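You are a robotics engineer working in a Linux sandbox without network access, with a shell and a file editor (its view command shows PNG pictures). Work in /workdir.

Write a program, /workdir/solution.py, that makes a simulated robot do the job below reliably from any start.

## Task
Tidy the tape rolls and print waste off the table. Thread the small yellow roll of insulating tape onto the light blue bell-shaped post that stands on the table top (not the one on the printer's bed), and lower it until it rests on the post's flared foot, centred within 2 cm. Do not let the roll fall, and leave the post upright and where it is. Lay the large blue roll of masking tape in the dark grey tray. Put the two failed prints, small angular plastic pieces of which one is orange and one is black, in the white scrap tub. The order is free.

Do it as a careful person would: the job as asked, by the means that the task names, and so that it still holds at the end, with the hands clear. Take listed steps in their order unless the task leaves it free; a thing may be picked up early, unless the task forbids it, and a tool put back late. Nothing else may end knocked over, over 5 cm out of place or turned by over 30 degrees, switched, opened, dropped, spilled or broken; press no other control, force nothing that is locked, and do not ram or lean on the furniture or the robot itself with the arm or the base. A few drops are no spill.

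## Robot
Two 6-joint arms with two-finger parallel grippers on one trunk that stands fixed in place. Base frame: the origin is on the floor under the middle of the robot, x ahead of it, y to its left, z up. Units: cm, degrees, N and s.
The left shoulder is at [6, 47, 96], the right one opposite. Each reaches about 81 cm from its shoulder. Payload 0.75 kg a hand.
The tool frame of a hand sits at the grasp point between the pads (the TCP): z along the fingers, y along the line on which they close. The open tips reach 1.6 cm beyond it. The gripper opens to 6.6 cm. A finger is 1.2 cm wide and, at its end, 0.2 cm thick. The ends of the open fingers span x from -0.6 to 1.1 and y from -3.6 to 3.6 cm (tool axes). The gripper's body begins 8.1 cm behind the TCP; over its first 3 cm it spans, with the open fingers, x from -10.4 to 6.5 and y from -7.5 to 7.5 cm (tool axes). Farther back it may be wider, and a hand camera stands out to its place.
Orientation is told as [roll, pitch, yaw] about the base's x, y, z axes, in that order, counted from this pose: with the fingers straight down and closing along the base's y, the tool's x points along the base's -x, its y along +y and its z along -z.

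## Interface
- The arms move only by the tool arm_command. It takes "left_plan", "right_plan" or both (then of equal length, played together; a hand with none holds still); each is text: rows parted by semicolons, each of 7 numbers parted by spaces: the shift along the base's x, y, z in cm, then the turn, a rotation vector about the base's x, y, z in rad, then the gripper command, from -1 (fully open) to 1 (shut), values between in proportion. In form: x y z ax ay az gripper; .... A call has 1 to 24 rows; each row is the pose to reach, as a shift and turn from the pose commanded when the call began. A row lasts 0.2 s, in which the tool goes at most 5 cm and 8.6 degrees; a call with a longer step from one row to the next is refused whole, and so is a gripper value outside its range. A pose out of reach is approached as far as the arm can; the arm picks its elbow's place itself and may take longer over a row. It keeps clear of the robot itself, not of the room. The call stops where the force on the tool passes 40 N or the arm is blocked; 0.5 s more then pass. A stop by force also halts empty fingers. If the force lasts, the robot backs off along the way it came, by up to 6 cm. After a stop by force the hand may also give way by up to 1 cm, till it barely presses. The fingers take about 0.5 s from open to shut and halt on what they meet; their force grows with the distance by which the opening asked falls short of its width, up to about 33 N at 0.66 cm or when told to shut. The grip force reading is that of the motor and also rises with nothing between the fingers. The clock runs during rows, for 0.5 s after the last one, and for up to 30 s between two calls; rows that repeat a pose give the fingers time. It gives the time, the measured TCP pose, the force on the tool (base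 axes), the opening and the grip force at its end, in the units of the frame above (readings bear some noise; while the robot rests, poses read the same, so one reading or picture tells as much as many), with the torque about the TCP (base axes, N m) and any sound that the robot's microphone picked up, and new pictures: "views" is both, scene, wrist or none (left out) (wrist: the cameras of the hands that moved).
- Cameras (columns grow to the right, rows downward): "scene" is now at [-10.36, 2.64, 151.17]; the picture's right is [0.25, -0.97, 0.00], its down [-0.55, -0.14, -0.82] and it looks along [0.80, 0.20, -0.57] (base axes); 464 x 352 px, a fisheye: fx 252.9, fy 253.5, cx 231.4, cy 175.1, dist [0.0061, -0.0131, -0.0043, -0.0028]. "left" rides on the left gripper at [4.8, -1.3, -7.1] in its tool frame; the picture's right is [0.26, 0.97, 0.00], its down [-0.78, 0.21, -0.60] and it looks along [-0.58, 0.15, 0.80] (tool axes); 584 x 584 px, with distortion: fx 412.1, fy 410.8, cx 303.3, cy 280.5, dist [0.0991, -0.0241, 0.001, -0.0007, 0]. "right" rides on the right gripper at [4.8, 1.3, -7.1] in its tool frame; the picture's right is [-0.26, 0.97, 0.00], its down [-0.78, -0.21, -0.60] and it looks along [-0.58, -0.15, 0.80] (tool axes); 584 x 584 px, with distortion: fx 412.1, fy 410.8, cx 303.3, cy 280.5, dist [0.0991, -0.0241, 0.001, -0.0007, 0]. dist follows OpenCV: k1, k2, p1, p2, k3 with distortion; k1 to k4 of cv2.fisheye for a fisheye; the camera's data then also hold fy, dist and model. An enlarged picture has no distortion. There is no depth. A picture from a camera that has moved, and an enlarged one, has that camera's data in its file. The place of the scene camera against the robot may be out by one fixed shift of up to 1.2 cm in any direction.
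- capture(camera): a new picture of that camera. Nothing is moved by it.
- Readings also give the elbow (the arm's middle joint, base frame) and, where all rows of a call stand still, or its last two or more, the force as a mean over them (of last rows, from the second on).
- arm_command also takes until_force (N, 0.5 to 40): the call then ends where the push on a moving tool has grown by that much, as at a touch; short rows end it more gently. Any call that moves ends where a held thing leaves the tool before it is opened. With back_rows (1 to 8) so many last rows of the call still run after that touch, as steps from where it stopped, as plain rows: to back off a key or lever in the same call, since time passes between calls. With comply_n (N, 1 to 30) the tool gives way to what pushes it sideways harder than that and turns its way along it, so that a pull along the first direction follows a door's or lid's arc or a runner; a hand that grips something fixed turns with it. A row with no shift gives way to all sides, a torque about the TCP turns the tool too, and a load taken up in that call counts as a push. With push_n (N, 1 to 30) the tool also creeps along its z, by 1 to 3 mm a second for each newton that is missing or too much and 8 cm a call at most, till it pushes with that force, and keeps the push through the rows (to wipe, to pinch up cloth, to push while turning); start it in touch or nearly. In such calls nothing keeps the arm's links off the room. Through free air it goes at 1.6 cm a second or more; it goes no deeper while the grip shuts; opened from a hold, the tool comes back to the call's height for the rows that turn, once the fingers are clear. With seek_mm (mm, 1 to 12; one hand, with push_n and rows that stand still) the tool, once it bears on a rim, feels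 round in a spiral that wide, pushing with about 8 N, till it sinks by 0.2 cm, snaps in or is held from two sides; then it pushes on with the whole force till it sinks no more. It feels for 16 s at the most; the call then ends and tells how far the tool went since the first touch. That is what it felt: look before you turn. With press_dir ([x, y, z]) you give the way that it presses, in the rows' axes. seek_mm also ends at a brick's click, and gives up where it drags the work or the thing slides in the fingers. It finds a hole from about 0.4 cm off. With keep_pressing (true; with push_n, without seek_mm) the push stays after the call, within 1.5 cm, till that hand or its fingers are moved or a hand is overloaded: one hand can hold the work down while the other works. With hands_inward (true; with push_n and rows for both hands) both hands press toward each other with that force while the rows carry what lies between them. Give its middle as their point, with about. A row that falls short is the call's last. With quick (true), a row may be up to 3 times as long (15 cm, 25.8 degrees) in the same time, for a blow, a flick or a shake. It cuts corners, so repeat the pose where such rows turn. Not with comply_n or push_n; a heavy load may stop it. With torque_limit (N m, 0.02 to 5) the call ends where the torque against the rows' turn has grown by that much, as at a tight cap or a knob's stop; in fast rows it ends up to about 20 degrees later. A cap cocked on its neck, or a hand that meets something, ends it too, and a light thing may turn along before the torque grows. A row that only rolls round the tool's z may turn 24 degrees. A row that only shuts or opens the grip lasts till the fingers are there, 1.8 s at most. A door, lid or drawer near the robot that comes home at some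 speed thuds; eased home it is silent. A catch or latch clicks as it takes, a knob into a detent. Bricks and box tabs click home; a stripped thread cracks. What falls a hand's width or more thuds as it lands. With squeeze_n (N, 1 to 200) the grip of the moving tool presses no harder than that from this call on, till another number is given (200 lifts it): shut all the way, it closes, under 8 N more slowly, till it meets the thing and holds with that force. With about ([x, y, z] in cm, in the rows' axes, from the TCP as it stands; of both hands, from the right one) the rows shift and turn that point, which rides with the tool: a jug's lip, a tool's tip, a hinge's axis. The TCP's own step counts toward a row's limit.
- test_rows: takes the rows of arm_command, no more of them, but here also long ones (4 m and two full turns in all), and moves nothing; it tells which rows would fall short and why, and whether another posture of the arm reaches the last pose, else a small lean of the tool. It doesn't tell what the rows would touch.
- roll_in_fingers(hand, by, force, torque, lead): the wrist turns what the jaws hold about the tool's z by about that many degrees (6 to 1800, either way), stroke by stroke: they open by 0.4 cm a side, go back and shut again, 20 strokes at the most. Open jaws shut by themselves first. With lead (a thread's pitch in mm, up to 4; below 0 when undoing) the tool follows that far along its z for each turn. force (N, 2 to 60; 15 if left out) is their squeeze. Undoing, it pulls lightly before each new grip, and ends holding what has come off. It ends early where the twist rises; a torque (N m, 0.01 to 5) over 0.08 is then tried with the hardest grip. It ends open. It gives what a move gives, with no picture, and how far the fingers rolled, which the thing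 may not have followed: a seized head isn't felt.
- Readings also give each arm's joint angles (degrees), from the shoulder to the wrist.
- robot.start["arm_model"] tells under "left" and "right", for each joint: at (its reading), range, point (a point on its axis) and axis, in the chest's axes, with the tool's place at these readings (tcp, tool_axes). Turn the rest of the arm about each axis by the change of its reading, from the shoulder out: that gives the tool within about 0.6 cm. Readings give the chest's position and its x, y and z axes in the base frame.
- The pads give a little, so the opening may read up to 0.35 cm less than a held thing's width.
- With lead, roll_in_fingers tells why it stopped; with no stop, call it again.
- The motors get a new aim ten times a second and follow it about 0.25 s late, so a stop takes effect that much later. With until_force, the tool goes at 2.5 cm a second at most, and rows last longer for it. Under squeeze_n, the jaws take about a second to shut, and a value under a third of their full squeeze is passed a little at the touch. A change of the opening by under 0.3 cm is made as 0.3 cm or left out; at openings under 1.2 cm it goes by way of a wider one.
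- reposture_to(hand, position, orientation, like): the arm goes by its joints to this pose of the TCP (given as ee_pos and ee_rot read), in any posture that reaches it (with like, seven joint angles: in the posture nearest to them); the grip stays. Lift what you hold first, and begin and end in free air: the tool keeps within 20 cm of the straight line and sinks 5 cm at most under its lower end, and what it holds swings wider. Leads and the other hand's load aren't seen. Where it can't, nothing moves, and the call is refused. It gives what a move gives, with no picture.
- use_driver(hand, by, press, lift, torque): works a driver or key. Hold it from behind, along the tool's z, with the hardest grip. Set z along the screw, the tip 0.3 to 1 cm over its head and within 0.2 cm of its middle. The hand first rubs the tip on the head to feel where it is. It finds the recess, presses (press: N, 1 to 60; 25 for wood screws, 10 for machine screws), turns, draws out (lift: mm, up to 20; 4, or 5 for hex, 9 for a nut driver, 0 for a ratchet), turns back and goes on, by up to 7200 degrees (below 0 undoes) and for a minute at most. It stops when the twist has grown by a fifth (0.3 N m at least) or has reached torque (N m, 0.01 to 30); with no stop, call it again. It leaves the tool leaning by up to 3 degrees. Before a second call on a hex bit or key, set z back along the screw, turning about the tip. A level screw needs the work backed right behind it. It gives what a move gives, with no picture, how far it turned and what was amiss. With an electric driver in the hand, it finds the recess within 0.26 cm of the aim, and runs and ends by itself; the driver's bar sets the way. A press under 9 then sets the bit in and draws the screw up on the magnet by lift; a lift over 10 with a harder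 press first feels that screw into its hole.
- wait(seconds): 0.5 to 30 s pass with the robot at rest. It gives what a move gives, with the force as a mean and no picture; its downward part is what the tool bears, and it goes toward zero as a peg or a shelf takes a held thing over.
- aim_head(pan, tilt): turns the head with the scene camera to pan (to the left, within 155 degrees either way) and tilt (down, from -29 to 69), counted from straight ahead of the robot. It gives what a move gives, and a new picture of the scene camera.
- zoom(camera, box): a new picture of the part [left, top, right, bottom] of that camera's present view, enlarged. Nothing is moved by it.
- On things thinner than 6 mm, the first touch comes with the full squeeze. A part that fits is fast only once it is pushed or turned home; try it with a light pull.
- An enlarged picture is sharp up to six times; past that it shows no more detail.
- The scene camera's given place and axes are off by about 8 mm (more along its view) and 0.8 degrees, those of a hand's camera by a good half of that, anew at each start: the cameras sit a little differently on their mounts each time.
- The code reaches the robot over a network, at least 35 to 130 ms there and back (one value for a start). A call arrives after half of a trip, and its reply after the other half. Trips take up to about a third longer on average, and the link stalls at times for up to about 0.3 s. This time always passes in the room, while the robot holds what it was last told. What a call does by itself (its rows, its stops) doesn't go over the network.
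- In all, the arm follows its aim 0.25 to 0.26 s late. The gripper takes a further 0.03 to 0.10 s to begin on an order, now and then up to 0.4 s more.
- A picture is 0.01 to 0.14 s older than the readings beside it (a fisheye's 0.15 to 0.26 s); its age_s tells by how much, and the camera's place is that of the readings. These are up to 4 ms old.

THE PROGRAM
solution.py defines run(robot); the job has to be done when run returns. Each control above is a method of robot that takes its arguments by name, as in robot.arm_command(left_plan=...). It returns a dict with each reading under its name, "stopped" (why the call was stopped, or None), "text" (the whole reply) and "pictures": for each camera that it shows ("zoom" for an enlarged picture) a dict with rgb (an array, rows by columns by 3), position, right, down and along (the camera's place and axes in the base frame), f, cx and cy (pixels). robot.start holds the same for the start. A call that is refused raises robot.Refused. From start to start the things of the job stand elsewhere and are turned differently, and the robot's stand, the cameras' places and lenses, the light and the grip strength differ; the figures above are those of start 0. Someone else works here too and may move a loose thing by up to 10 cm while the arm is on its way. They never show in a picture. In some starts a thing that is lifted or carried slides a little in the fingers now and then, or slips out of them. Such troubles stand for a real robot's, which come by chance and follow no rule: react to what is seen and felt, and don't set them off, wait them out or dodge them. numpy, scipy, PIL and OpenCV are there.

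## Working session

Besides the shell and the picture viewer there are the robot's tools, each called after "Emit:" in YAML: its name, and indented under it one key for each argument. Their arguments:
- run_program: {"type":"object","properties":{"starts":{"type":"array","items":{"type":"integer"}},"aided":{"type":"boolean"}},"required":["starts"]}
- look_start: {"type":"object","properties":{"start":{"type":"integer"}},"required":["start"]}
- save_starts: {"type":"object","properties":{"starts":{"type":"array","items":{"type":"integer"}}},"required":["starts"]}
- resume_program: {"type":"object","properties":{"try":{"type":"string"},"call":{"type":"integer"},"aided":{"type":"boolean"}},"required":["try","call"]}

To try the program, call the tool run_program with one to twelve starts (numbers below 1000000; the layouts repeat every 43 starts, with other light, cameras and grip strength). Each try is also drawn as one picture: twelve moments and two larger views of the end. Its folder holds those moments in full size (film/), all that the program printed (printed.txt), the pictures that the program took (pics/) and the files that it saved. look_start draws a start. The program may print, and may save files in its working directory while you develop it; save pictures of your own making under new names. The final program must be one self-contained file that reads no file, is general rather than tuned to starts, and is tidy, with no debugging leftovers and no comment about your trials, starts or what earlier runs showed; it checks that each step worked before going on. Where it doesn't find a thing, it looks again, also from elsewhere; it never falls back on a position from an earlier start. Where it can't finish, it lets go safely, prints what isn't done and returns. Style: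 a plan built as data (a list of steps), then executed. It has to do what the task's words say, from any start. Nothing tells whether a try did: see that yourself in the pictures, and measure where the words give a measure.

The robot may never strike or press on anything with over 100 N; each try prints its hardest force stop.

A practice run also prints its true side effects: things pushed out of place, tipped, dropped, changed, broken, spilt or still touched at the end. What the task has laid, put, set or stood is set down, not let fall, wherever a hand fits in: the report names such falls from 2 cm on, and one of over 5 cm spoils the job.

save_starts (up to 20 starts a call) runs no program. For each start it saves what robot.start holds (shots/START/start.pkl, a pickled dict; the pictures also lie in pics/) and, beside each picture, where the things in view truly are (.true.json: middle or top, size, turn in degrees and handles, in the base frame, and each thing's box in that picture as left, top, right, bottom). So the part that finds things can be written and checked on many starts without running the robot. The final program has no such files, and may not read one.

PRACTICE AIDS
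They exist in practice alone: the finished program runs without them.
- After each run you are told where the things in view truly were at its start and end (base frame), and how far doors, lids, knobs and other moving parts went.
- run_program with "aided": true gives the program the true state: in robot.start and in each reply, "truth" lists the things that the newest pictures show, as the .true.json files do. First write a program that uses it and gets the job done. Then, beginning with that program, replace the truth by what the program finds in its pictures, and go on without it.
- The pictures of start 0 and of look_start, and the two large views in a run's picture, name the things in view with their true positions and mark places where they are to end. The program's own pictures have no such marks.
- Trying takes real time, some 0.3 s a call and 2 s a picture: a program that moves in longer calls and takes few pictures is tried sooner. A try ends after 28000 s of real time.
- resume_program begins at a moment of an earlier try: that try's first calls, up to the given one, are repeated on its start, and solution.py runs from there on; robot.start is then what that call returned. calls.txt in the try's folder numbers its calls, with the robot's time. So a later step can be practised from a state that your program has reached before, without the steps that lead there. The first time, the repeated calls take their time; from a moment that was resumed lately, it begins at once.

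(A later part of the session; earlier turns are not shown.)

```bash
cd /workdir; cat src/10_head.py src/20_arm.py src/30_shapes.py
```

```text
"""Tidy two rolls of tape and two failed prints off the table.

The arms' readings and the cameras' mounts are off by centimetres and degrees, so the program calibrates
them as it works: it fits the known shapes to their outlines in each picture and solves all these sightings
together for the joints' offsets, the mounts and the poses of the things. Grasps, views and seats are
chosen by a search over reach and clearance.

Units are cm and degrees. A pose is a 4 x 4 matrix; most helpers take stacks of them.
"""
import itertools
from collections import namedtuple
from dataclasses import dataclass, field

import cv2
import numpy as np
from scipy import ndimage
from scipy.optimize import differential_evolution
from scipy.spatial.transform import Rotation


class Trouble(Exception):
    """A step did not go as planned."""


# ------------------------------------------------------------------------------------------------ poses

def shift(x=0.0, y=0.0, z=0.0):
    offset = np.stack(np.broadcast_arrays(x, y, z), -1)
    pose = np.tile(np.eye(4), offset.shape[:-1] + (1, 1))
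    pose[..., :3, 3] = offset
    return pose


def turn(axis, degrees):
    i, j = {'x': (1, 2), 'y': (2, 0), 'z': (0, 1)}[axis]
    angle = np.radians(degrees)
    pose = np.tile(np.eye(4), np.shape(angle) + (1, 1))
    pose[..., i, i] = pose[..., j, j] = np.cos(angle)
    pose[..., j, i] = np.sin(angle)
    pose[..., i, j] = -np.sin(angle)
    return pose


def pointing(heading, tilt):
    """The tool with its fingers `tilt` off the vertical toward `heading`, closing along a level line."""
    return turn('z', heading) @ turn('y', 180 - tilt)


def inverse(pose):
    return np.linalg.inv(pose)


def place_of(pose):
    return pose[..., :3, 3]


def transform(pose, points):
    return points @ np.swapaxes(pose[..., :3, :3], -1, -2) + pose[..., None, :3, 3]


def nudge(pose, change):
    """The pose shifted by change[:3] and turned about its own origin by the rotation vector change[3:]."""
    change = np.asarray(change, float)
    spin = Rotation.from_rotvec(np.radians(change[..., 3:]).reshape(-1, 3)).as_matrix()
    axes = spin.reshape(change.shape[:-1] + (3, 3)) @ pose[..., :3, :3]
    nudged = shift(*np.moveaxis(place_of(pose) + change[..., :3], -1, 0))
    nudged[..., :3, :3] = axes
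    return nudged


def gap(pose, start):
    """The change that nudges `start` to `pose`."""
    spin = pose[..., :3, :3] @ np.swapaxes(start[..., :3, :3], -1, -2)
    vector = Rotation.from_matrix(spin.reshape(-1, 3, 3)).as_rotvec(degrees=True)
    return np.concatenate([place_of(pose) - place_of(start), vector.reshape(spin.shape[:-1])], -1)


def length(vectors):
    return np.linalg.norm(vectors, axis=-1)


def between(start, end, stride, twist):
    """Poses from just after `start` to `end`, at most `stride` cm and `twist` degrees apart."""
    change = gap(end, start)
    count = int(np.ceil(max(length(change[:3]) / stride, length(change[3:]) / twist, 1)))
    return nudge(start, np.arange(1, count + 1)[:, None] / count * change)


def heading_of(vector):
    return np.degrees(np.arctan2(vector[..., 1], vector[..., 0]))


# ------------------------------------------------------------------------------------------------- arms

SIDES = {'left': 1, 'right': -1}
UPPER_ARM, FOREARM, HAND = 30.585, 30.0, 19.97
JOINT_LOW = np.array([-170, -88, 14, -120, 8, -170])
JOINT_HIGH = np.array([170, 80, 150, 120, 123, 170])
OPEN = 6.6


def arm_frames(shoulder, joints):
    """The poses of the elbow, the wrist and the tool."""
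    swing, lift, bend, twist, pitch, roll = np.moveaxis(joints, -1, 0)
    elbow = shift(*np.moveaxis(shoulder, -1, 0)) @ turn('z', swing) @ turn('y', lift) @ shift(z=UPPER_ARM)
    wrist = elbow @ turn('y', bend) @ shift(z=FOREARM)
    return elbow, wrist, wrist @ turn('z', twist) @ turn('y', pitch) @ turn('z', roll) @ shift(z=HAND)


def solve_joints(shoulder, tool):
    """The joint angles for a tool pose, elbow up. Out of reach the elbow's angle is below zero."""
    wrist = place_of(tool) - HAND * tool[..., :3, 2] - shoulder
    cosine = (length(wrist) ** 2 - UPPER_ARM ** 2 - FOREARM ** 2) / (2 * UPPER_ARM * FOREARM)
    bend = np.arccos(np.clip(cosine, -1, 1))
    lift = (np.arctan2(length(wrist[..., :2]), wrist[..., 2])
            - np.arctan2(FOREARM * np.sin(bend), UPPER_ARM + FOREARM * np.cos(bend)))
    swing, lift, bend = heading_of(wrist), np.degrees(lift), np.degrees(bend)
    hand = turn('y', -lift - bend) @ turn('z', -swing) @ tool
    return np.stack([swing, lift, bend - 100 * np.maximum(cosine - 1, 0), heading_of(hand[..., :3, 2]),
                     np.degrees(np.arccos(np.clip(hand[..., 2, 2], -1, 1))),
                     heading_of(hand[..., 2, :2] * [-1, 1])], -1)


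class Friction:
    """Learns by how much each joint's command has to lead the angle at which the joint is to rest.

    The lead is a constant, a dead band on the side of the last motion, and a sag that grows with the lever.
    """

    def __init__(self):
        band, sag = np.array([0.18, 1.0, 0.4, 0.13, 0.22, 0.2]), np.array([0, -1.5, -0.3, 0, 0, 0])
        self.terms = np.c_[np.zeros(6), band, sag]
        self.doubt = np.array([np.diag([0.2, 0.3 * b, 0.05 - 0.3 * s]) ** 2 for b, s in zip(band, sag)])
        self.drift = (0.1 * band) ** 2

    @staticmethod
    def causes(joints, sense):
        lever = (np.sin(np.radians(joints[1])) + np.sin(np.radians(joints[1] + joints[2]))) / 1.7
        return np.c_[np.ones(6), sense, np.full(6, lever)]

    def lead(self, joints, sense):
        return (self.terms * self.causes(joints, sense)).sum(1)

    def learn(self, joints, sense, lead, driven):
        for j, cause in enumerate(self.causes(joints, sense)):
            if driven[j]:
                self.doubt[j, 0, 0] += self.drift[j]
                gain = self.doubt[j] @ cause / (cause @ self.doubt[j] @ cause + 0.5 * self.drift[j])
                self.terms[j] += gain * (lead[j] - cause @ self.terms[j])
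                self.doubt[j] -= np.outer(gain, cause @ self.doubt[j])


class Arm:
    """Drives one arm to joint angles as they are read."""

    def __init__(self, robot, side):
        self.robot, self.side = robot, side
        self.shoulder = np.array([6.0, 47.0 * SIDES[side], 96.0])
        self.home = solve_joints(self.shoulder, shift(30, self.shoulder[1], 118) @ pointing(0, 0))
        self.friction = Friction()
        self.sense = np.zeros(6)
        self.opening = OPEN
        self.read(robot.start)
        self.aim = None

    def read(self, reply):
        roll, pitch, yaw = reply[f'{self.side}_ee_rot']
        self.reading = (shift(*reply[f'{self.side}_ee_pos']) @ turn('z', yaw) @ turn('y', pitch)
                        @ turn('x', roll) @ pointing(0, 0))
        self.joints = solve_joints(self.shoulder, self.reading)
        self.width = reply[f'{self.side}_grip_width']

    def tool(self, joints):
        return arm_frames(self.shoulder, joints)[2]

    def reset(self, joints):
        """Goes to `joints` by an absolute command. Rows count from the last command, which is then known."""
        self.aim = self.tool(joints)
        orientation = Rotation.from_matrix((self.aim @ pointing(0, 0))[:3, :3]).as_euler('xyz', degrees=True)
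        self.read(self.robot.reposture_to(hand=self.side, position=place_of(self.aim).tolist(),
                                          orientation=orientation.tolist()))

    def follow(self, path, rest=3, **options):
        """Runs through the joint angles of `path`, then rests for some rows."""
        rows, resting, driven = [self.aim], self.joints, np.zeros(6, bool)
        for joints in path:
            moving = np.abs(joints - resting) > 0.04
            self.sense = np.where(moving, np.sign(joints - resting), self.sense)
            resting, driven = np.where(moving, joints, resting), driven | moving
            command = joints + self.friction.lead(joints, self.sense)
            rows.extend(between(rows[-1], self.tool(command), 4.5, 8))
        self.play(rows[1:] + rows[-1:] * rest, **options)
        self.friction.learn(self.joints, self.sense, command - self.joints, driven)

    def grip(self, opening, **options):
        self.opening = min(opening, OPEN)
        self.play([self.aim] * 5, **options)

    def play(self, poses, **options):
        for first in range(0, len(poses), 24):
            chunk = np.array(poses[first:first + 24])
            rows = gap(chunk, self.aim)
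            rows = np.c_[rows[:, :3], np.radians(rows[:, 3:]), np.full(len(rows), 1 - 2 * self.opening / OPEN)]
            plan = ';'.join(' '.join(f'{value:.5f}' for value in row) for row in rows)
            reply = self.robot.arm_command(**{f'{self.side}_plan': plan}, views='none', **options)
            self.read(reply)
            self.aim = chunk[-1]
            if reply['stopped']:
                self.aim = self.reading
                raise Trouble(f"the {self.side} arm was stopped: {reply['stopped']}")


# ----------------------------------------------------------------------------------------------- shapes
# A loft is a stack of rounded rectangles, each (z, middle x, middle y, half x, half y, radius added).

def revolved(*profile):
    return np.array([(z, 0, 0, 0, 0, radius) for z, radius in profile], float)


def wedge(*levels):
    return np.array([(z, (x0 + x1) / 2, (y0 + y1) / 2, abs(x1 - x0) / 2, abs(y1 - y0) / 2, 0)
                     for z, (x0, x1), (y0, y1) in levels])


def block(xs, ys, zs):
    return wedge((zs[0], xs, ys), (zs[1], xs, ys))


def section(level):
    """The corners of one level of a loft, in turn."""
    z, x, y, half_x, half_y, radius = level
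    count = 4 if radius == 0 else 16 if half_x else 64
    angle = (np.arange(count) + 0.5) * 2 * np.pi / count
    cos, sin = np.cos(angle), np.sin(angle)
    return np.c_[x + half_x * np.sign(cos) + radius * cos, y + half_y * np.sign(sin) + radius * sin,
                 np.full(count, z)]


def along_loop(corners, spacing, measure=None):
    """Points spread evenly round a closed loop, and the side that each lies on."""
    measure = corners if measure is None else measure
    run = np.r_[0, np.cumsum(length(np.roll(measure, -1, 0) - measure))]
    count = max(int(np.ceil(run[-1] / spacing)), 4)
    index = np.interp((np.arange(count) + 0.5) / count * run[-1], run, np.arange(len(run)))
    side = np.minimum(index.astype(int), len(corners) - 1)
    return corners[side] + (index - side)[:, None] * (np.roll(corners, -1, 0) - corners)[side], side


def loft_distance(loft, points):
    z = points[..., 2]
    x, y, half_x, half_y, radius = (np.interp(z, loft[:, 0], column) for column in loft.T[1:])
    dx, dy = np.abs(points[..., 0] - x) - half_x, np.abs(points[..., 1] - y) - half_y
    across = np.hypot(np.maximum(dx, 0), np.maximum(dy, 0)) + np.minimum(np.maximum(dx, dy), 0) - radius
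    beyond = np.maximum(loft[0, 0] - z, z - loft[-1, 0])
    return np.hypot(np.maximum(across, 0), np.maximum(beyond, 0)) + np.minimum(np.maximum(across, beyond), 0)


class Shape:
    """A union of lofts, less a cavity.

    The top face's colour ends inside at the radius `mouth`. Below the height `cut` the outline is not used.
    """

    def __init__(self, *lofts, cavity=None, mouth=None, cut=-np.inf):
        self.lofts, self.cavity, self.cut = lofts, cavity, cut
        self.mouth = None if mouth is None else section((lofts[0][-1, 0], 0, 0, 0, 0, mouth))
        self.pieces = [np.r_[section(low), section(high)] for loft in lofts for low, high in zip(loft, loft[1:])]
        self.corners = np.concatenate(self.pieces)
        self.low, self.high = self.corners.min(0), self.corners.max(0)
        self.middle, self.size = (self.low + self.high) / 2, length(self.high - self.low)

    def distance(self, points):
        distance = np.min([loft_distance(loft, points) for loft in self.lofts], 0)
        return distance if self.cavity is None else np.maximum(distance, -loft_distance(self.cavity, points))

    def skin(self, spacing):
        """Points on the outer surface, the corners among them."""
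        points = []
        for loft in self.lofts:
            for z in np.linspace(loft[0, 0], loft[-1, 0], int(np.ptp(loft[:, 0]) / spacing) + 2):
                corners = section([np.interp(z, loft[:, 0], column) for column in loft.T])
                points += [corners] if len(corners) == 4 else []
                if np.ptp(corners, axis=0).max() > spacing:
                    points.append(along_loop(corners, spacing)[0])
        return np.concatenate(points)


def finger_shape(opening, tips_only=False):
    """Both fingers in the tool's axes."""
    levels = [(-7.8, (-2.8, 3.1), (0.3, 3.0)), (-5.0, (-2.7, 3.0), (0.3, 2.6)),
              (-1.0, (-1.06, 1.41), (0.22, 1.12)), (1.6, (-0.25, 0.76), (0.0, 0.16))][2 * tips_only:]
    return Shape(*(wedge(*((z, xs, sign * (opening / 2 + np.array(ys))) for z, xs, ys in levels))
                   for sign in (1, -1)), cut=-0.99)


def palm_shape(side):
    """The rail of the fingers, the hand's camera and the block opposite, in the tool's axes."""
    camera_y = -1.3 * SIDES[side]
    return Shape(block((-2.6, 3.0), (-7.6, 7.6), (-11, -7.8)),
                 block((4.1, 6.5), (camera_y - 1.2, camera_y + 1.2), (-9.5, -6.6)),
                 block((-11.9, -2.6), (-2.8, 2.8), (-14, -10)))


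POST = Shape(revolved((0, 3.15), (1.12, 3.15), (5.28, 1.56), (13.46, 1.56), (13.8, 1.21)))
SMALL_ROLL = Shape(revolved((0, 3.1), (1.9, 3.1)), cavity=revolved((-9, 1.7), (9, 1.7)), mouth=2.0)
LARGE_ROLL = Shape(revolved((0, 5.6), (2.5, 5.6)), cavity=revolved((-9, 3.8), (9, 3.8)), mouth=4.12)
PRINT = Shape(block((-2.2, 2.2), (-1.5, 1.5), (0, 0.5)), block((-2.2, -1.7), (-1.5, 1.5), (0, 1.13)),
              block((-2.0, -1.5), (-1.3, 1.7), (1.13, 1.8)), block((-1.8, -1.3), (-1.1, 1.9), (1.8, 2.5)))
TRAY = Shape(np.array([(z, 0, 0, 8.7, 5.2, 1.3) for z in (0, 2.8)]),
             cavity=np.array([(z, 0, 0, 8.7, 5.2, 0.9) for z in (0.3, 2.8, 20)]))
WRIST = Shape(revolved((-23, 3.3), (-11, 3.3)))
LIMB = Shape(revolved((-33, 4.5), (0, 3.3)))
TUB = Shape(revolved((0, 3.9), (7, 4.6)), cavity=revolved((0.4, 3.7), (7, 4.35), (20, 4.35)))
```

```bash
cd /workdir; cat src/40_view.py src/45_fit.py src/50_estimator.py
```

```text
# --------------------------------------------------------------------------------------------- pictures

TABLE_HEIGHT = 90.0
WORK_AREA = ((22.0, 74.0), (-56.0, 60.0))
HUES = {'orange': (22, 11), 'yellow': (52, 11), 'light blue': (198, 12), 'blue': (225, 14)}


def ramp(value, zero, one):
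    return np.clip((value - zero) / (one - zero), 0, 1)


def grid(xs, ys, step):
    return np.stack(np.meshgrid(np.arange(*xs, step), np.arange(*ys, step), indexing='ij'), -1)


def camera_pose(picture):
    pose = shift(*picture['position'])
    pose[:3, :3] = Rotation.from_matrix(np.c_[picture['right'], picture['down'], picture['along']]).as_matrix()
    return pose


class View:
    """A picture without distortion, its colours taken relative to the table top's."""

    def __init__(self, rgb, filled, focal, centre, camera):
        self.filled, self.focal, self.centre = filled, focal, np.asarray(centre, float)
        smooth = cv2.GaussianBlur(rgb.astype(np.float32), (0, 0), 0.8)
        spots = grid(*WORK_AREA, 1.0).reshape(-1, 2)
        pixels = self.project(transform(inverse(camera), np.c_[spots, np.full(len(spots), TABLE_HEIGHT)]))
        colours = self.sample(smooth, pixels)[self.sample(filled, pixels) > 0]
        pale = colours[(colours.min(1) > 0.65 * colours.max(1)) & (colours.max(1) > 70)]
        if len(pale) < 20:
            pale = smooth[smooth.min(2) >= np.percentile(smooth.min(2), 80)]
        white = np.median(pale[pale.sum(1) >= np.percentile(pale.sum(1), 30)], 0)
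        self.colours = (smooth / white).astype(np.float32)
        self.hsv = cv2.cvtColor(self.colours, cv2.COLOR_RGB2HSV)
        self.maps = {}

    @classmethod
    def of(cls, pictures):
        """One view from one picture, or from several enlarged parts of the same picture."""
        focal = np.mean([picture['f'] for picture in pictures])
        spans = [[(np.array(corner) - (picture['cx'], picture['cy'])) * focal / picture['f']
                  for corner in ((0, 0), picture['rgb'].shape[1::-1])] for picture in pictures]
        low, high = np.min(spans, (0, 1)).round(), np.max(spans, (0, 1)).round()
        size = tuple(int(extent) for extent in high - low)
        rgb, filled = np.zeros(size[::-1] + (3,), np.uint8), np.zeros(size[::-1], np.uint8)
        for picture in sorted(pictures, key=lambda part: part['f']):
            lens = np.array([[picture['f'], 0, picture['cx']], [0, picture.get('fy', picture['f']), picture['cy']],
                             [0, 0, 1]])
            ideal = np.array([[focal, 0, -low[0]], [0, focal, -low[1]], [0, 0, 1]])
            columns, rows = cv2.initUndistortRectifyMap(lens, picture.get('dist'), None, ideal, size, cv2.CV_32FC1)
            height, width = picture['rgb'].shape[:2]
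            inside = (columns >= 1) & (columns <= width - 2) & (rows >= 1) & (rows <= height - 2)
            rgb[inside] = cv2.remap(picture['rgb'], columns, rows, cv2.INTER_LINEAR)[inside]
            filled[inside] = 1
        return cls(rgb, filled, focal, -low, camera_pose(pictures[0]))

    def project(self, points):
        return self.focal * points[..., :2] / np.maximum(points[..., 2:], 0.3) + self.centre

    @staticmethod
    def sample(image, pixels):
        """The image's values at these (column, row) places, and zero outside it."""
        flat = pixels.reshape(-1, 2).astype(np.float32)
        padded = np.r_[flat, np.zeros((-len(flat) % 1024 or 1024, 2), np.float32)].reshape(-1, 1024, 2)
        values = cv2.remap(image, np.clip(padded, -9, 30000), None, cv2.INTER_LINEAR)
        return values.reshape((-1,) + image.shape[2:])[:len(flat)].reshape(pixels.shape[:-1] + image.shape[2:])

    def silhouette(self, shape, pose, margin, hollow=False):
        """The pixels that the shape hides, widened by `margin` cm; if hollow, less its opening."""
        mask = np.zeros(self.filled.shape, np.uint8)
        for colour, pieces in ((1, shape.pieces), (0, [section(shape.cavity[1])] if hollow else [])):
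            for points in (transform(pose, piece) for piece in pieces):
                if points[:, 2].max() > 0.3:
                    hull = cv2.convexHull(np.int32(self.project(points)))
                    cv2.fillConvexPoly(mask, hull, colour)
                    cv2.polylines(mask, [hull], True, 1, int(2 * margin * self.focal / max(points[:, 2].max(), 5)) + 1)
        return mask > 0

    def likeness(self, look):
        """How much each pixel looks like a thing of this colour, from 0 to 1."""
        if look not in self.maps:
            hue, saturation, value = cv2.split(self.hsv)
            coloured = ramp(saturation, 0.15, 0.4) * ramp(value * saturation, 0.06, 0.16)
            bluish = cv2.GaussianBlur((self.colours[..., 2] - self.colours[..., 0]) / (value + 0.1), (0, 0), 0.8)
            if look in HUES:
                middle, spread = HUES[look]
                self.maps[look] = coloured * ramp(np.abs(hue - middle), spread + 3, spread - 3)
            elif look == 'black':
                self.maps[look] = (1 - coloured) * ramp(value - 1.5 * bluish, 0.8, 0.45)
            elif look == 'matt black':
                self.maps[look] = (1 - coloured) * ramp(value, 0.65, 0.45) * ramp(bluish, 0.1, 0.04)
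            elif look == 'blue-grey':
                self.maps[look] = ramp(saturation, 0.45, 0.3) * ramp(value, 0.95, 0.8) * ramp(bluish, 0.03, 0.11)
            else:
                ridge = cv2.morphologyEx(value, cv2.MORPH_TOPHAT, np.ones((11, 11), np.uint8))
                self.maps[look] = (1 - coloured) * ramp(value, 0.6, 0.8) * ramp(ridge, 0.04, 0.14)
        return self.maps[look]

    def blurred(self, look, pixels):
        """The likeness as seen at a coarser grain; a thin rim is first widened to it."""
        key = look, max(int(round(pixels)), 1)
        if key not in self.maps:
            width = key[1] | 1 if look == 'pale rim' else 1
            widened = cv2.dilate(self.likeness(look), np.ones((width, width), np.uint8))
            self.maps[key] = cv2.GaussianBlur(widened, (0, 0), key[1] / 3)
        return self.maps[key]


# --------------------------------------------------------------------------- fitting shapes to outlines

Pattern = namedtuple('Pattern', 'shape look slack')
Fit = namedtuple('Fit', 'pose weights offsets support surprise')
GRAIN = 0.5


def edge_stencil(look):
    """Steps outward from an outline, and the weights of the likeness there: a ridge or a fall."""
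    return (np.array([-2, 0, 2]), np.array([-0.5, 1, -0.5])) if look == 'pale rim' else (np.array([-1, 1]), np.array([1, -1]))


def outline(view, shape, pose, count):
    """About `count` points of the shape's outline, in the camera's axes, and their outward normals."""
    loops = [transform(pose, piece) for piece in shape.pieces]
    hulls = [cv2.convexHull(np.float32(view.project(loop)), returnPoints=False)[:, 0] for loop in loops]
    loops = [loop[hull] for loop, hull in zip(loops, hulls)]
    if shape.mouth is not None:
        mouth = transform(pose, shape.mouth)
        loops.append(mouth[cv2.convexHull(np.float32(view.project(mouth)), clockwise=True, returnPoints=False)[:, 0]])
    flats = [view.project(loop) for loop in loops]
    spacing = 2.7 * length(np.ptp(np.concatenate(flats), axis=0)) / count
    sides = [np.roll(flat, -1, 0) - flat for flat in flats]
    outward = [side[:, ::-1] * (1, -1) / (length(side)[:, None] + 1e-9) for side in sides]
    points, normals = [], []
    for index, (loop, flat) in enumerate(zip(loops, flats)):
        spread, side = along_loop(loop, spacing, flat)
        beside = view.project(spread) + 0.7 * outward[index][side]
        free = (spread[:, 2] > 1) & ((spread - place_of(pose)) @ pose[:3, 2] > shape.cut)
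        for other in range(len(hulls) if index < len(hulls) else 0):
            if other != index:
                free &= (beside @ outward[other].T - (flats[other] * outward[other]).sum(1)).max(1) > 0
        points.append(spread[free])
        normals.append(outward[index][side][free])
    return np.concatenate(points), np.concatenate(normals)


def pixel_rates(view, pose, points):
    """How the points move in the picture as the pose is nudged: points by 2 by 6."""
    x, y, z = points.T
    zero = np.zeros(len(points))
    by_place = view.focal * np.moveaxis(np.array([[1 / z, zero, -x / z ** 2], [zero, 1 / z, -y / z ** 2]]), -1, 0)
    return np.concatenate([by_place, np.radians(np.cross((points - place_of(pose))[:, None], by_place))], -1)


def slide(view, clear, pattern, pose, covariance):
    """Slides the outline over the picture as far as the covariance allows; gives the best score and pose."""
    points, normals = outline(view, pattern.shape, pose, 50)
    if len(points) < 10:
        return 0.0, pose
    middle = transform(pose, pattern.shape.middle[None])
    grain = GRAIN * view.focal / max(points[:, 2].mean(), 5)
    rates = pixel_rates(view, pose, middle)[0]
    doubt = rates @ covariance @ rates.T + np.eye(2) * (grain / 3) ** 2
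    steps = np.minimum(3.5 * np.sqrt(np.diag(doubt)) // grain, 25)
    moves = grain * grid((-steps[0], steps[0] + 1), (-steps[1], steps[1] + 1), 1).reshape(-1, 2)
    surprise = (moves @ np.linalg.inv(doubt) * moves).sum(1)
    moves, surprise = moves[surprise < 14], surprise[surprise < 14]
    taps, weights = edge_stencil(pattern.look)
    probes = view.project(points) + grain * normals * taps[:, None, None] + moves[:, None, None]
    contrast = weights @ view.sample(view.blurred(pattern.look, grain), probes)
    usable = view.sample(clear, probes).min(1)
    scores = (contrast * usable).sum(1) / np.maximum(usable.sum(1), 0.6 * len(points))
    best = np.argmax(scores - 0.005 * surprise)
    goal = view.project(middle)[0] + moves[best]
    for _ in range(2):
        middle = transform(pose, pattern.shape.middle[None])
        rates = pixel_rates(view, pose, middle)[0]
        gain = covariance @ rates.T @ np.linalg.inv(rates @ covariance @ rates.T + np.eye(2))
        pose = nudge(pose, gain @ (goal - view.project(middle)[0]))
    return scores[best], pose


def align(view, clear, pattern, pose, covariance):
    """The pose near this one at which the outline best meets the picture, nearer and farther ones tried too."""
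    ray = np.r_[transform(pose, pattern.shape.middle[None])[0], 0, 0, 0]
    farther = covariance @ ray / np.sqrt(ray @ covariance @ ray)
    depths = np.array([0, -1, 1, -2, 2, -3, 3])
    scores, poses = zip(*(slide(view, clear, pattern, nudge(pose, depth * farther), covariance) for depth in depths))
    return poses[np.argmax(scores - 0.01 * depths ** 2)]


def find_edges(view, clear, look, pixels, normals, reach):
    """For each outline point: how far out its edge lies, how clear that is, and whether it can be seen."""
    along = np.arange(-np.ceil(reach) - 5, np.ceil(reach) + 5.5)
    probes = pixels[:, None] + normals[:, None] * along[:, None]
    taps, weights = edge_stencil(look)
    stencil = np.bincount(4 + 2 * taps, weights, 9)
    contrast = ndimage.correlate1d(view.sample(view.likeness(look), probes), stencil, axis=1)
    usable = ndimage.minimum_filter1d(view.sample(clear, probes), 5, axis=1)
    best = np.argmax(contrast * usable * np.maximum(1 - 0.5 * (along / reach) ** 2, 0) * (np.abs(along) <= reach), 1)
    colours = view.sample(view.colours, probes)
    sharpness = (np.maximum(ndimage.correlate1d(colours.sum(2), stencil, axis=1), 0) if look == 'pale rim'
                 else length(np.gradient(colours, axis=1)))
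    weights = sharpness ** 3 * (np.abs(along - along[best, None]) <= 2) + 1e-12
    every = np.arange(len(pixels))
    return (weights @ along / weights.sum(1), (contrast * usable)[every, best], usable[:, len(along) // 2] > 0)


def fit_outline(view, clear, pattern, pose, expected, covariance):
    """Fits the pose to the edges near its outline, or gives None where too little of it is in view.

    The result holds what the picture alone tells: weights @ gap(true pose, pose) should equal offsets.
    """
    prior = np.linalg.inv(np.linalg.cholesky(covariance))
    swell = 0.0
    for narrowing in (1.4, 1.0, 0.7, 0.4, 0.25, 0.15, 0.15):
        points, normals = outline(view, pattern.shape, pose, 160)
        if len(points) < 20:
            return None
        scale = view.focal / np.median(points[:, 2])
        noise = np.hypot(0.5, pattern.slack * scale)
        reach = max(narrowing * GRAIN * scale, 3 * noise + 1)
        misses, contrast, usable = find_edges(view, clear, pattern.look, view.project(points), normals, reach)
        if usable.mean() < 0.15:
            return None
        agreement = usable * ramp(contrast, 0.1, 0.35) / (1 + ((misses - swell) / (0.5 * reach)) ** 2) ** 2
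        rates = np.einsum('ni,nij->nj', normals, pixel_rates(view, pose, points))
        # The first column lets the whole outline swell a little, as blur and the shape's errors make it.
        rows = np.c_[np.ones(len(points)), rates, misses] * np.sqrt(agreement * 40 / len(points))[:, None] / noise
        rows = np.linalg.qr(np.r_[rows, np.eye(1, 8) / (0.7 * noise)], mode='r')[:7]
        strayed = gap(pose, expected)
        system = np.r_[rows, np.c_[np.zeros(6), prior, -prior @ strayed]]
        solution = np.linalg.lstsq(system[:, :7], system[:, 7], rcond=None)[0]
        swell, step, pose = solution[0], solution[1:], nudge(pose, solution[1:])
    hits = usable & (contrast > 0.2) & (np.abs(misses - swell - rates @ step) < 2 * noise + 0.3)
    weights = rows[1:, 1:7]
    return Fit(pose, weights, rows[1:, 7] - weights @ step, hits.sum() / max(usable.sum(), 0.25 * len(points)),
               np.sum((system[:, :7] @ solution - system[:, 7]) ** 2))


# ------------------------------------------------------------------------------------------ calibration
# A chain leads from the base to a camera or a thing. It has three blocks of six unknowns: the offsets of an
# arm's joints, the error of the carrier (a tool or the table) and the body's own error.

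Chain = namedtuple('Chain', 'on_arm shoulder joints nominal blocks')
Sighting = namedtuple('Sighting', 'camera thing pose weights offsets time')
UNMODELLED = np.array([0.06, 0.06, 0.06, 0.4, 0.4, 0.4])


def stacked(records):
    return type(records[0])(*(stacked(column) if isinstance(column[0], Chain) else np.array(column)
                              for column in zip(*records)))


def chain_poses(chain, values):
    tool = arm_frames(chain.shoulder, chain.joints + values[..., 0, :])[2]
    carrier = np.where(np.asarray(chain.on_arm)[..., None, None], tool, np.eye(4))
    return carrier @ nudge(np.eye(4), values[..., 1, :]) @ nudge(chain.nominal, values[..., 2, :])


class Estimator:
    """Robust least squares over all sightings so far; the later ones count for more."""

    def __init__(self):
        self.values, self.spreads, self.covariance = np.zeros((0, 6)), np.zeros(0), np.zeros((0, 0))
        self.sightings = []
        self.time = 0

    def add_block(self, *spreads):
        self.values, self.spreads = np.r_[self.values, np.zeros((1, 6))], np.r_[self.spreads, spreads]
        self.covariance = np.pad(self.covariance, (0, 6))
        self.covariance[-6:, -6:] = np.diag(np.square(spreads))
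        return len(self.values) - 1

    def pose(self, chain):
        return chain_poses(chain, self.values[list(chain.blocks)])

    def relative(self, cameras, things):
        """Each thing's pose in its camera, and the rates at which all unknowns change that pose."""
        blocks, step = np.c_[cameras.blocks, things.blocks], 1e-5
        trials = step * np.eye(19, 18, -1).reshape(19, 1, 3, 6)
        seers = inverse(chain_poses(cameras, self.values[cameras.blocks] + trials))
        seen = chain_poses(things, self.values[things.blocks] + trials)
        poses = seers[0] @ seen[0]
        local = gap(np.r_[seers[1:] @ seen[0], seers[0] @ seen[1:]], poses) / step
        rates = np.zeros((len(blocks), self.values.size, 6))
        columns = (6 * blocks[:, :, None] + np.arange(6)).reshape(len(blocks), 36)
        np.add.at(rates, (np.arange(len(blocks))[:, None], columns), np.moveaxis(local, 0, 1))
        return poses, np.swapaxes(rates, 1, 2)

    def expect(self, camera, thing):
        """Where the camera should see the thing, and the covariance of that pose."""
        (pose,), (rates,) = self.relative(stacked([camera]), stacked([thing]))
        return pose, rates @ self.covariance @ rates.T + np.diag(UNMODELLED ** 2)

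    def add_sighting(self, camera, thing, fit):
        soften = np.linalg.inv(np.linalg.cholesky(np.eye(6) + fit.weights * UNMODELLED ** 2 @ fit.weights.T))
        self.sightings.append(Sighting(camera, thing, fit.pose, soften @ fit.weights, soften @ fit.offsets, self.time))
        sightings = stacked(self.sightings)
        for trusting in (True, False):
            poses, rates = self.relative(sightings.camera, sightings.thing)
            misses = sightings.offsets - np.einsum('nij,nj->ni', sightings.weights, gap(poses, sightings.pose))
            trust = 1 / (1 + np.sum(misses ** 2, 1) / 15) / (1 + 0.1 * (self.time - sightings.time))
            trust[-1] = 1 if trusting else trust[-1]
            rows = (np.sqrt(trust)[:, None, None] * sightings.weights @ rates * self.spreads).reshape(misses.size, -1)
            spread = np.linalg.inv(rows.T @ rows + np.eye(self.values.size))
            pull = rows.T @ (np.sqrt(trust)[:, None] * misses).ravel() - self.values.ravel() / (self.spreads + 1e-12)
            self.values += (self.spreads * (spread @ pull)).reshape(-1, 6)
        self.covariance = spread * np.outer(self.spreads, self.spreads)
```

```bash
cd /workdir; cat src/60_world.py src/70_room.py src/80_planner.py
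```

```text
# ------------------------------------------------------------------------------- what is known of the room

Kind = namedtuple('Kind', 'shape pattern symmetry')
Body = namedtuple('Body', 'carrier nominal block')
KINDS = {
    'post': Kind(POST, Pattern(POST, 'light blue', 0.03), 0),
    'masking tape': Kind(LARGE_ROLL, Pattern(LARGE_ROLL, 'blue', 0.03), 0),
    'insulating tape': Kind(SMALL_ROLL, Pattern(SMALL_ROLL, 'yellow', 0.025), 0),
    'orange print': Kind(PRINT, Pattern(PRINT, 'orange', 0.07), 360),
    'tub': Kind(TUB, Pattern(Shape(revolved((6.99, 4.5), (7, 4.5))), 'pale rim', 0.04), 0),
    'tray': Kind(TRAY, Pattern(Shape(np.array([(z, 0, 0, 8.7, 5.2, 1.3) for z in (2.6, 2.75)])), 'blue-grey', 0.08), 180),
    'black print': Kind(PRINT, Pattern(PRINT, 'black', 0.07), 360),
}
VESSELS = 'tray', 'tub'


class World:
    """The calibration and the poses of the things, kept up to date from pictures."""

    def __init__(self, arms):
        self.arms, self.estimator, self.things = arms, Estimator(), {}
        add = self.estimator.add_block
        self.exact, self.table = add(0, 0, 0, 0, 0, 0), add(0, 0, 0.5, 0, 0, 0)
        self.carriers = {'head': (self.exact, self.exact), 'table': (self.exact, self.table)}
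        self.mounts = {'head': add(0.7, 0.7, 0.9, 0.7, 0.7, 0.7)}
        for side in arms:
            self.carriers[side] = add(1.2, 0.8, 0.8, 3.5, 3.0, 3.5), add(0.35, 0.35, 0.35, 0.2, 0.2, 0.2)
            self.mounts[side] = add(0.5, 0.35, 0.6, 0.5, 0.5, 0.5)

    def chain(self, body):
        blocks, arm = self.carriers[body.carrier] + (body.block,), self.arms.get(body.carrier)
        if arm is None:
            return Chain(False, np.zeros(3), np.zeros(6), body.nominal, blocks)
        return Chain(True, arm.shoulder, arm.joints, body.nominal, blocks)

    def pose(self, name):
        return self.estimator.pose(self.chain(self.things[name]))

    def table_height(self):
        return TABLE_HEIGHT + self.estimator.values[self.table, 2]

    def frames(self, side, joints):
        """The true poses of the elbow, the wrist and the tool when the joints read so."""
        offsets, error = self.estimator.values[list(self.carriers[side])]
        elbow, wrist, tool = arm_frames(self.arms[side].shoulder, joints + offsets)
        return elbow, wrist, tool @ nudge(np.eye(4), error)

    def tool(self, side):
        return self.frames(side, self.arms[side].joints)[2]

    def joints_for(self, side, tool):
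        offsets, error = self.estimator.values[list(self.carriers[side])]
        return solve_joints(self.arms[side].shoulder, tool @ inverse(nudge(np.eye(4), error))) - offsets

    def camera(self, carrier, picture):
        nominal = camera_pose(picture)
        if carrier in self.arms:
            nominal = inverse(self.arms[carrier].reading) @ nominal
        return Body(carrier, nominal, self.mounts[carrier])

    def put(self, name, carrier, pose, spreads):
        """Starts afresh with a thing: it now rides on `carrier`, at about `pose`."""
        base = self.estimator.pose(self.chain(Body(carrier, np.eye(4), self.exact)))
        self.things[name] = Body(carrier, inverse(base) @ pose, self.estimator.add_block(*spreads))

    def holds(self, vessel, name):
        """Whether the thing's middle is within the walls of the tray or the tub, or above its opening."""
        middle = transform(inverse(self.pose(vessel)) @ self.pose(name), KINDS[name].shape.middle[None])
        return loft_distance(KINDS[vessel].shape.cavity, middle)[0] < 0

    def cover(self, view, camera, but):
        """For each pixel, the distance to the nearest known body there other than `but`."""
        bodies = [(KINDS[name].shape, self.pose(name), 0.25,
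                   name in VESSELS and but in self.things and self.holds(name, but))
                  for name in self.things if name != but]
        for side, arm in self.arms.items():
            elbow, wrist, tool = self.frames(side, arm.joints)
            if side != camera.carrier:
                bodies += [(finger_shape(arm.width), tool, 0.4), (palm_shape(side), tool, 0.8), (WRIST, tool, 1.0),
                           (LIMB, wrist, 1.5), (LIMB, elbow, 3.0)]
            elif but != 'fingers':
                bodies.append((finger_shape(arm.width), tool, 0.15))
        to_camera = inverse(self.estimator.pose(self.chain(camera)))
        cover = np.where(view.filled > 0, np.inf, 0)
        for shape, pose, *manner in bodies:
            hidden = view.silhouette(shape, to_camera @ pose, *manner)
            cover[hidden] = np.minimum(cover[hidden], length(transform(to_camera @ pose, shape.corners)).min())
        return cover

    @staticmethod
    def clear(cover, pattern, pose):
        return (cover > length(transform(pose, pattern.shape.middle[None])[0])).astype(np.uint8)

    def confirm(self, view, camera, name):
        """Refines a thing's pose. Tells whether it is where it should be, or None if it is out of sight."""
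        if name == 'fingers':
            body = Body(camera.carrier, np.eye(4), self.exact)
            pattern = Pattern(finger_shape(self.arms[camera.carrier].width, tips_only=True), 'matt black', 0.03)
        else:
            body, pattern = self.things[name], KINDS[name].pattern
        expected, covariance = self.estimator.expect(self.chain(camera), self.chain(body))
        clear = self.clear(self.cover(view, camera, name), pattern, expected)
        points, _ = outline(view, pattern.shape, expected, 50)
        if len(points) < 10 or view.sample(clear, view.project(points)).mean() < 0.2:
            return None
        start = align(view, clear, pattern, expected, covariance)
        fit = fit_outline(view, clear, pattern, start, expected, covariance)
        if fit is None or fit.support < (0.75 if name == 'fingers' else 0.55) or fit.surprise > 30:
            return False
        self.estimator.add_sighting(self.chain(camera), self.chain(body), fit)
        return True

    def search(self, view, camera, name, spots):
        """Looks for a thing that stands on the table near one of these spots; tells whether it was found."""
        _, pattern, symmetry = KINDS[name]
        cover, to_base = self.cover(view, camera, name), self.estimator.pose(self.chain(camera))
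        to_camera, level = inverse(to_base), np.zeros((6, 6))
        level[:3, :3] = to_camera[:3, :2] @ to_camera[:3, :2].T
        alike = cv2.dilate(view.likeness(pattern.look), np.ones((7, 7), np.uint8))
        guesses = []
        for x, y in spots:
            spot = to_camera @ shift(x, y, self.table_height())
            clear = self.clear(cover, pattern, spot)
            patch = grid((-6, 6.1), (-6, 6.1), 0.75).reshape(-1, 2)
            pixels = view.project(transform(spot, np.c_[patch, np.full(len(patch), pattern.shape.middle[2])]))
            if (view.sample(alike, pixels) * view.sample(clear, pixels)).max() > 0.5:
                guesses += [slide(view, clear, pattern, spot @ turn('z', yaw), 4 * level)
                            for yaw in range(0, symmetry or 1, 15)]
        block, found = self.estimator.add_block(5, 5, 0.03, 0.3, 0.3, 20 if symmetry else 0), []
        for _, pose in sorted(guesses, key=lambda guess: -guess[0])[:8 if symmetry else 3]:
            clear = self.clear(cover, pattern, pose)
            score, pose = slide(view, clear, pattern, pose, 0.2 * level)
            body = Body('table', shift(z=TABLE_HEIGHT - self.table_height()) @ to_base @ pose, block)
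            fit = fit_outline(view, clear, pattern, pose, *self.estimator.expect(self.chain(camera), self.chain(body)))
            if fit is not None and score > 0.35 and fit.support > 0.55 and fit.surprise < 30:
                found.append((score + fit.support, body, fit))
        if found:
            _, self.things[name], fit = max(found, key=lambda entry: entry[0])
            self.estimator.add_sighting(self.chain(camera), self.chain(self.things[name]), fit)
        return bool(found)


# --------------------------------------------------------------------------------------------- clearance

FAR = 4.0


class Room:
    """Measures how near points come to the table, the things of the job and the clutter."""

    def __init__(self, world):
        self.world = world
        self.origin, self.field, self.bare = np.zeros(3), np.full((1, 1, 1), FAR), np.zeros((1, 1), bool)

    def map_clutter(self, view, camera):
        """Takes whatever is neither table top nor known to stand on the table, as tall as the view allows."""
        world = self.world
        _, saturation, value = cv2.split(view.hsv)
        edges = np.hypot(*np.gradient(value)) > 0.035
        busy = cv2.morphologyEx(np.uint8((saturation > 0.2) | (value < 0.55) | edges), cv2.MORPH_CLOSE, np.ones((9, 9)))
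        known = cv2.dilate(np.uint8(np.isfinite(world.cover(view, camera, None))), np.ones((15, 15)))
        cells = grid((10, 90), (-70, 75), 1.0)
        self.origin = np.r_[cells[0, 0], world.table_height()]
        heights = self.origin[2] + np.arange(26.0)
        points = np.concatenate(np.broadcast_arrays(cells[:, :, None, :1], cells[:, :, None, 1:], heights[:, None]), -1)
        pixels = view.project(transform(inverse(world.estimator.pose(world.chain(camera))), points))
        filled = view.sample(busy * (1 - known), pixels) > 0
        self.bare = ndimage.binary_opening(view.sample((1 - busy) * view.filled, pixels[:, :, 0]) > 0, np.ones((5, 5)))
        on_table = np.maximum.accumulate(self.bare, 0)
        standing = np.minimum.accumulate(filled, 2) & on_table[..., None]
        self.field = np.minimum(ndimage.distance_transform_edt(~standing), 3 * FAR)

    def is_bare(self, x, y):
        """Whether the table top was seen to be empty for a hand's width round this place."""
        roomy = ndimage.distance_transform_edt(self.bare)
        return ndimage.map_coordinates(roomy, [x - self.origin[0], y - self.origin[1]], order=1)

    def distances(self, points, radius, ignore):
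        """For each obstacle, its least distance from each set of balls; the sets lie along the first axis."""
        cells = np.moveaxis(points - self.origin, -1, 0)
        found = {'table': (points[..., 2] - self.world.table_height() - radius).min(-1),
                 'clutter': (ndimage.map_coordinates(self.field, cells, order=1, cval=3 * FAR) - radius).min(-1)}
        for name in self.world.things:
            if name not in ignore and self.world.things[name].carrier == 'table':
                shape, pose = KINDS[name].shape, self.world.pose(name)
                centre = transform(pose, shape.middle[None])[0]
                near = np.sum((points - centre) ** 2, -1) < (shape.size / 2 + FAR + radius) ** 2
                distance = np.full(near.shape, FAR + radius)
                distance[near] = shape.distance(transform(inverse(pose), points[near]))
                found[name] = distance.min(-1) - radius
        return found

    def crowding(self, points, radius=0.0, close=(), ignore=(), wanted=2.5):
        """A cost for too little room. Obstacles in `close` only have to stay untouched."""
        cost = 0
        for name, distance in self.distances(points, radius, ignore).items():
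            if name not in ignore:
                room, least = (0.45, 0.05) if name in close else (wanted, -2 if name == 'clutter' else 0.5)
                cost = cost + 2 * ramp(distance, room, least) ** 2 + 30 * np.maximum(least - distance, 0)
        return cost


# -------------------------------------------------------------------------------------- grips and seats
# A grip gives the tool's way to a thing, a seat the tool's way to put it down; both depend on a few numbers
# within `bounds`, which the planner chooses. Headings count from the line between the shoulder and the place.

Grasp = namedtuple('Grasp', 'way width opening cost')
Placing = namedtuple('Placing', 'way cost')


def withdrawn(tool, back, up):
    """The tool moved up, and back along the level direction in which it leans."""
    heading = np.radians(heading_of(tool[..., :3, 1]) - 90)
    return shift(-back * np.cos(heading), -back * np.sin(heading), up) @ tool


def gripping(point, heading, tilt, depth=1.0):
    """The tool pose that has this point between its pads, `depth` cm beyond the TCP."""
    return shift(*np.moveaxis(point, -1, 0)) @ pointing(heading, tilt) @ shift(-0.25, 0, -depth)


class AcrossRoll:
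    """Round the outside, which leaves the hole free. The fingers slide up to the roll from behind."""
    bounds = [(-80, 80), (15, 48)]

    @staticmethod
    def grasp(pose, bearing, heading, tilt):
        tool = gripping(place_of(pose) + (0, 0, 1.15), bearing + heading, tilt)
        way = [withdrawn(tool, 2.5, 4), withdrawn(tool, 2.2, 0.1), tool]
        return Grasp(way, 6.2, OPEN, ((tilt - 28) / 20) ** 2)


class ByWall:
    """One finger inside the roll and one outside."""
    bounds = [(-130, 130), (0, 48), (-1, 1)]

    @staticmethod
    def grasp(pose, bearing, heading, tilt, flank):
        tool = gripping(place_of(pose) + (0, 0, 1.6), bearing + heading, tilt, 0.7)
        tool = withdrawn(tool, -1.2 * np.sin(np.radians(tilt)), 0) @ shift(y=np.copysign(4.6, flank))
        return Grasp([withdrawn(tool, 0, 4), tool], 1.9, 3.6, (tilt / 35) ** 2)


class OnPrint:
    """Across the base plate, or on the two faces of the upright wall."""
    bounds = [(0, 3.99), (-10, 45), (-1.5, 1.5)]

    @staticmethod
    def grasp(pose, bearing, quarter, tilt, along):
        across = quarter.astype(int) % 2 == 0
        point = np.where(across[:, None], np.c_[along, 0 * along, 0 * along + 0.85], (-1.6, 0.35, 2.1))
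        tool = gripping(transform(pose, point), heading_of(pose[:3, 0]) + 90 * quarter.astype(int), tilt)
        width = np.where(across, 3.0, 0.7)
        return Grasp([withdrawn(tool, 0.5, 4), tool], width, width + 1.6, (tilt / 45) ** 2)


def standing(in_hand, rest, place, heading):
    """The tool pose that stands a held thing at `place`, turned as in `rest` but for a turn about the vertical."""
    tool = rest @ inverse(in_hand)
    spin = heading + 90 - heading_of(tool[..., :3, 1])
    return shift(*np.moveaxis(place, -1, 0)) @ turn('z', spin) @ tool


class OverPost:
    bounds = [(-80, 80)]
    heights = 15.5, 11.0, 4.95

    def placing(self, goal, bearing, in_hand, heading):
        tool = standing(in_hand, np.eye(4), place_of(goal), bearing + heading)
        return Placing([shift(z=height) @ tool for height in self.heights], 0)


class InTray:
    bounds = [(-130, 130), (-3.3, 3.3)]

    @staticmethod
    def placing(goal, bearing, in_hand, heading, along):
        tool = standing(in_hand, np.eye(4), place_of(goal @ shift(along, 0, 0.3)), bearing + heading)
        return Placing([shift(z=4) @ tool, tool], (along / 4) ** 2)


class InTub:
    """As low as the hand fits, but with the print's lowest corner above `floor`, for what lies there."""
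    bounds = [(-2.5, 2.5), (-2.5, 2.5), (1.5, 8), (-70, 70), (0, 50), (-60, 60), (0, 0.8)]

    def __init__(self, floor):
        self.floor = floor

    def placing(self, goal, bearing, in_hand, x, y, z, heading, tilt, roll, lean):
        middle = transform(in_hand, PRINT.middle[None])[..., 0, :]
        tool = (shift(*place_of(goal)) @ shift(x, y, z) @ pointing(bearing + heading, tilt) @ turn('z', roll)
                @ shift(*np.moveaxis(-middle, -1, 0)))
        lowest = transform(tool @ in_hand, PRINT.corners)[..., 2].min(-1) - place_of(goal)[2]
        rise = 8.5 - np.minimum(lowest, 7)
        way = [withdrawn(tool, lean * rise * part, rise * part) for part in (1, 0.65, 0.3, 0)]
        return Placing(way, 1.5 * np.maximum(z - self.floor - 1, 0) + 10 * np.maximum(self.floor - lowest, 0))


def minimise(cost, bounds):
    """The best numbers within the bounds, each as an array of one, and their cost."""
    result = differential_evolution(lambda numbers: cost(*numbers), bounds, popsize=12, maxiter=8 * len(bounds),
                                    tol=0, seed=1, polish=False, vectorized=True, updating='deferred')
    return result.x[:, None], result.fun


class Planner:
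    """Chooses grasps, seats, views and routes for one arm."""

    def __init__(self, world, room, side):
        self.world, self.room, self.side = world, room, side
        self.shoulder = world.arms[side].shoulder
        self.palm, self.fingers = palm_shape(side).skin(1.5), finger_shape(0).skin(0.8)

    def bearing(self, pose):
        return heading_of(place_of(pose) - self.shoulder)

    def effort(self, tools, opening, close=(), wanted=2.5):
        """The cost of reaching these tool poses, and of the room that the hand and the arm have there."""
        joints = self.world.joints_for(self.side, tools)
        margin = np.minimum(joints - JOINT_LOW, JOINT_HIGH - joints)
        strain = (ramp(margin, np.array([5, 5, 18, 25, 6, 20]), 0) ** 2 * 2 + 5 * np.maximum(-margin, 0)).sum(-1)
        strain += (joints[:, 3] / 100) ** 2 + (joints[:, 5] / 150) ** 2
        fingers = self.fingers + np.reshape(opening, (-1, 1, 1)) / 2 * np.sign(self.fingers) * (0, 1, 0)
        hand = np.concatenate([transform(tools, self.palm), transform(tools, fingers)], 1)
        _, wrist, _ = self.world.frames(self.side, joints)
        limbs = np.concatenate([transform(tools, np.outer([-13, -16, -20], (0, 0, 1))),
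                                transform(wrist, np.outer(np.arange(-30, 0, 3), (0, 0, 1)))], 1)
        return (strain + self.room.crowding(hand, close=close, wanted=wanted)
                + self.room.crowding(limbs, 3.5, wanted=wanted))
```

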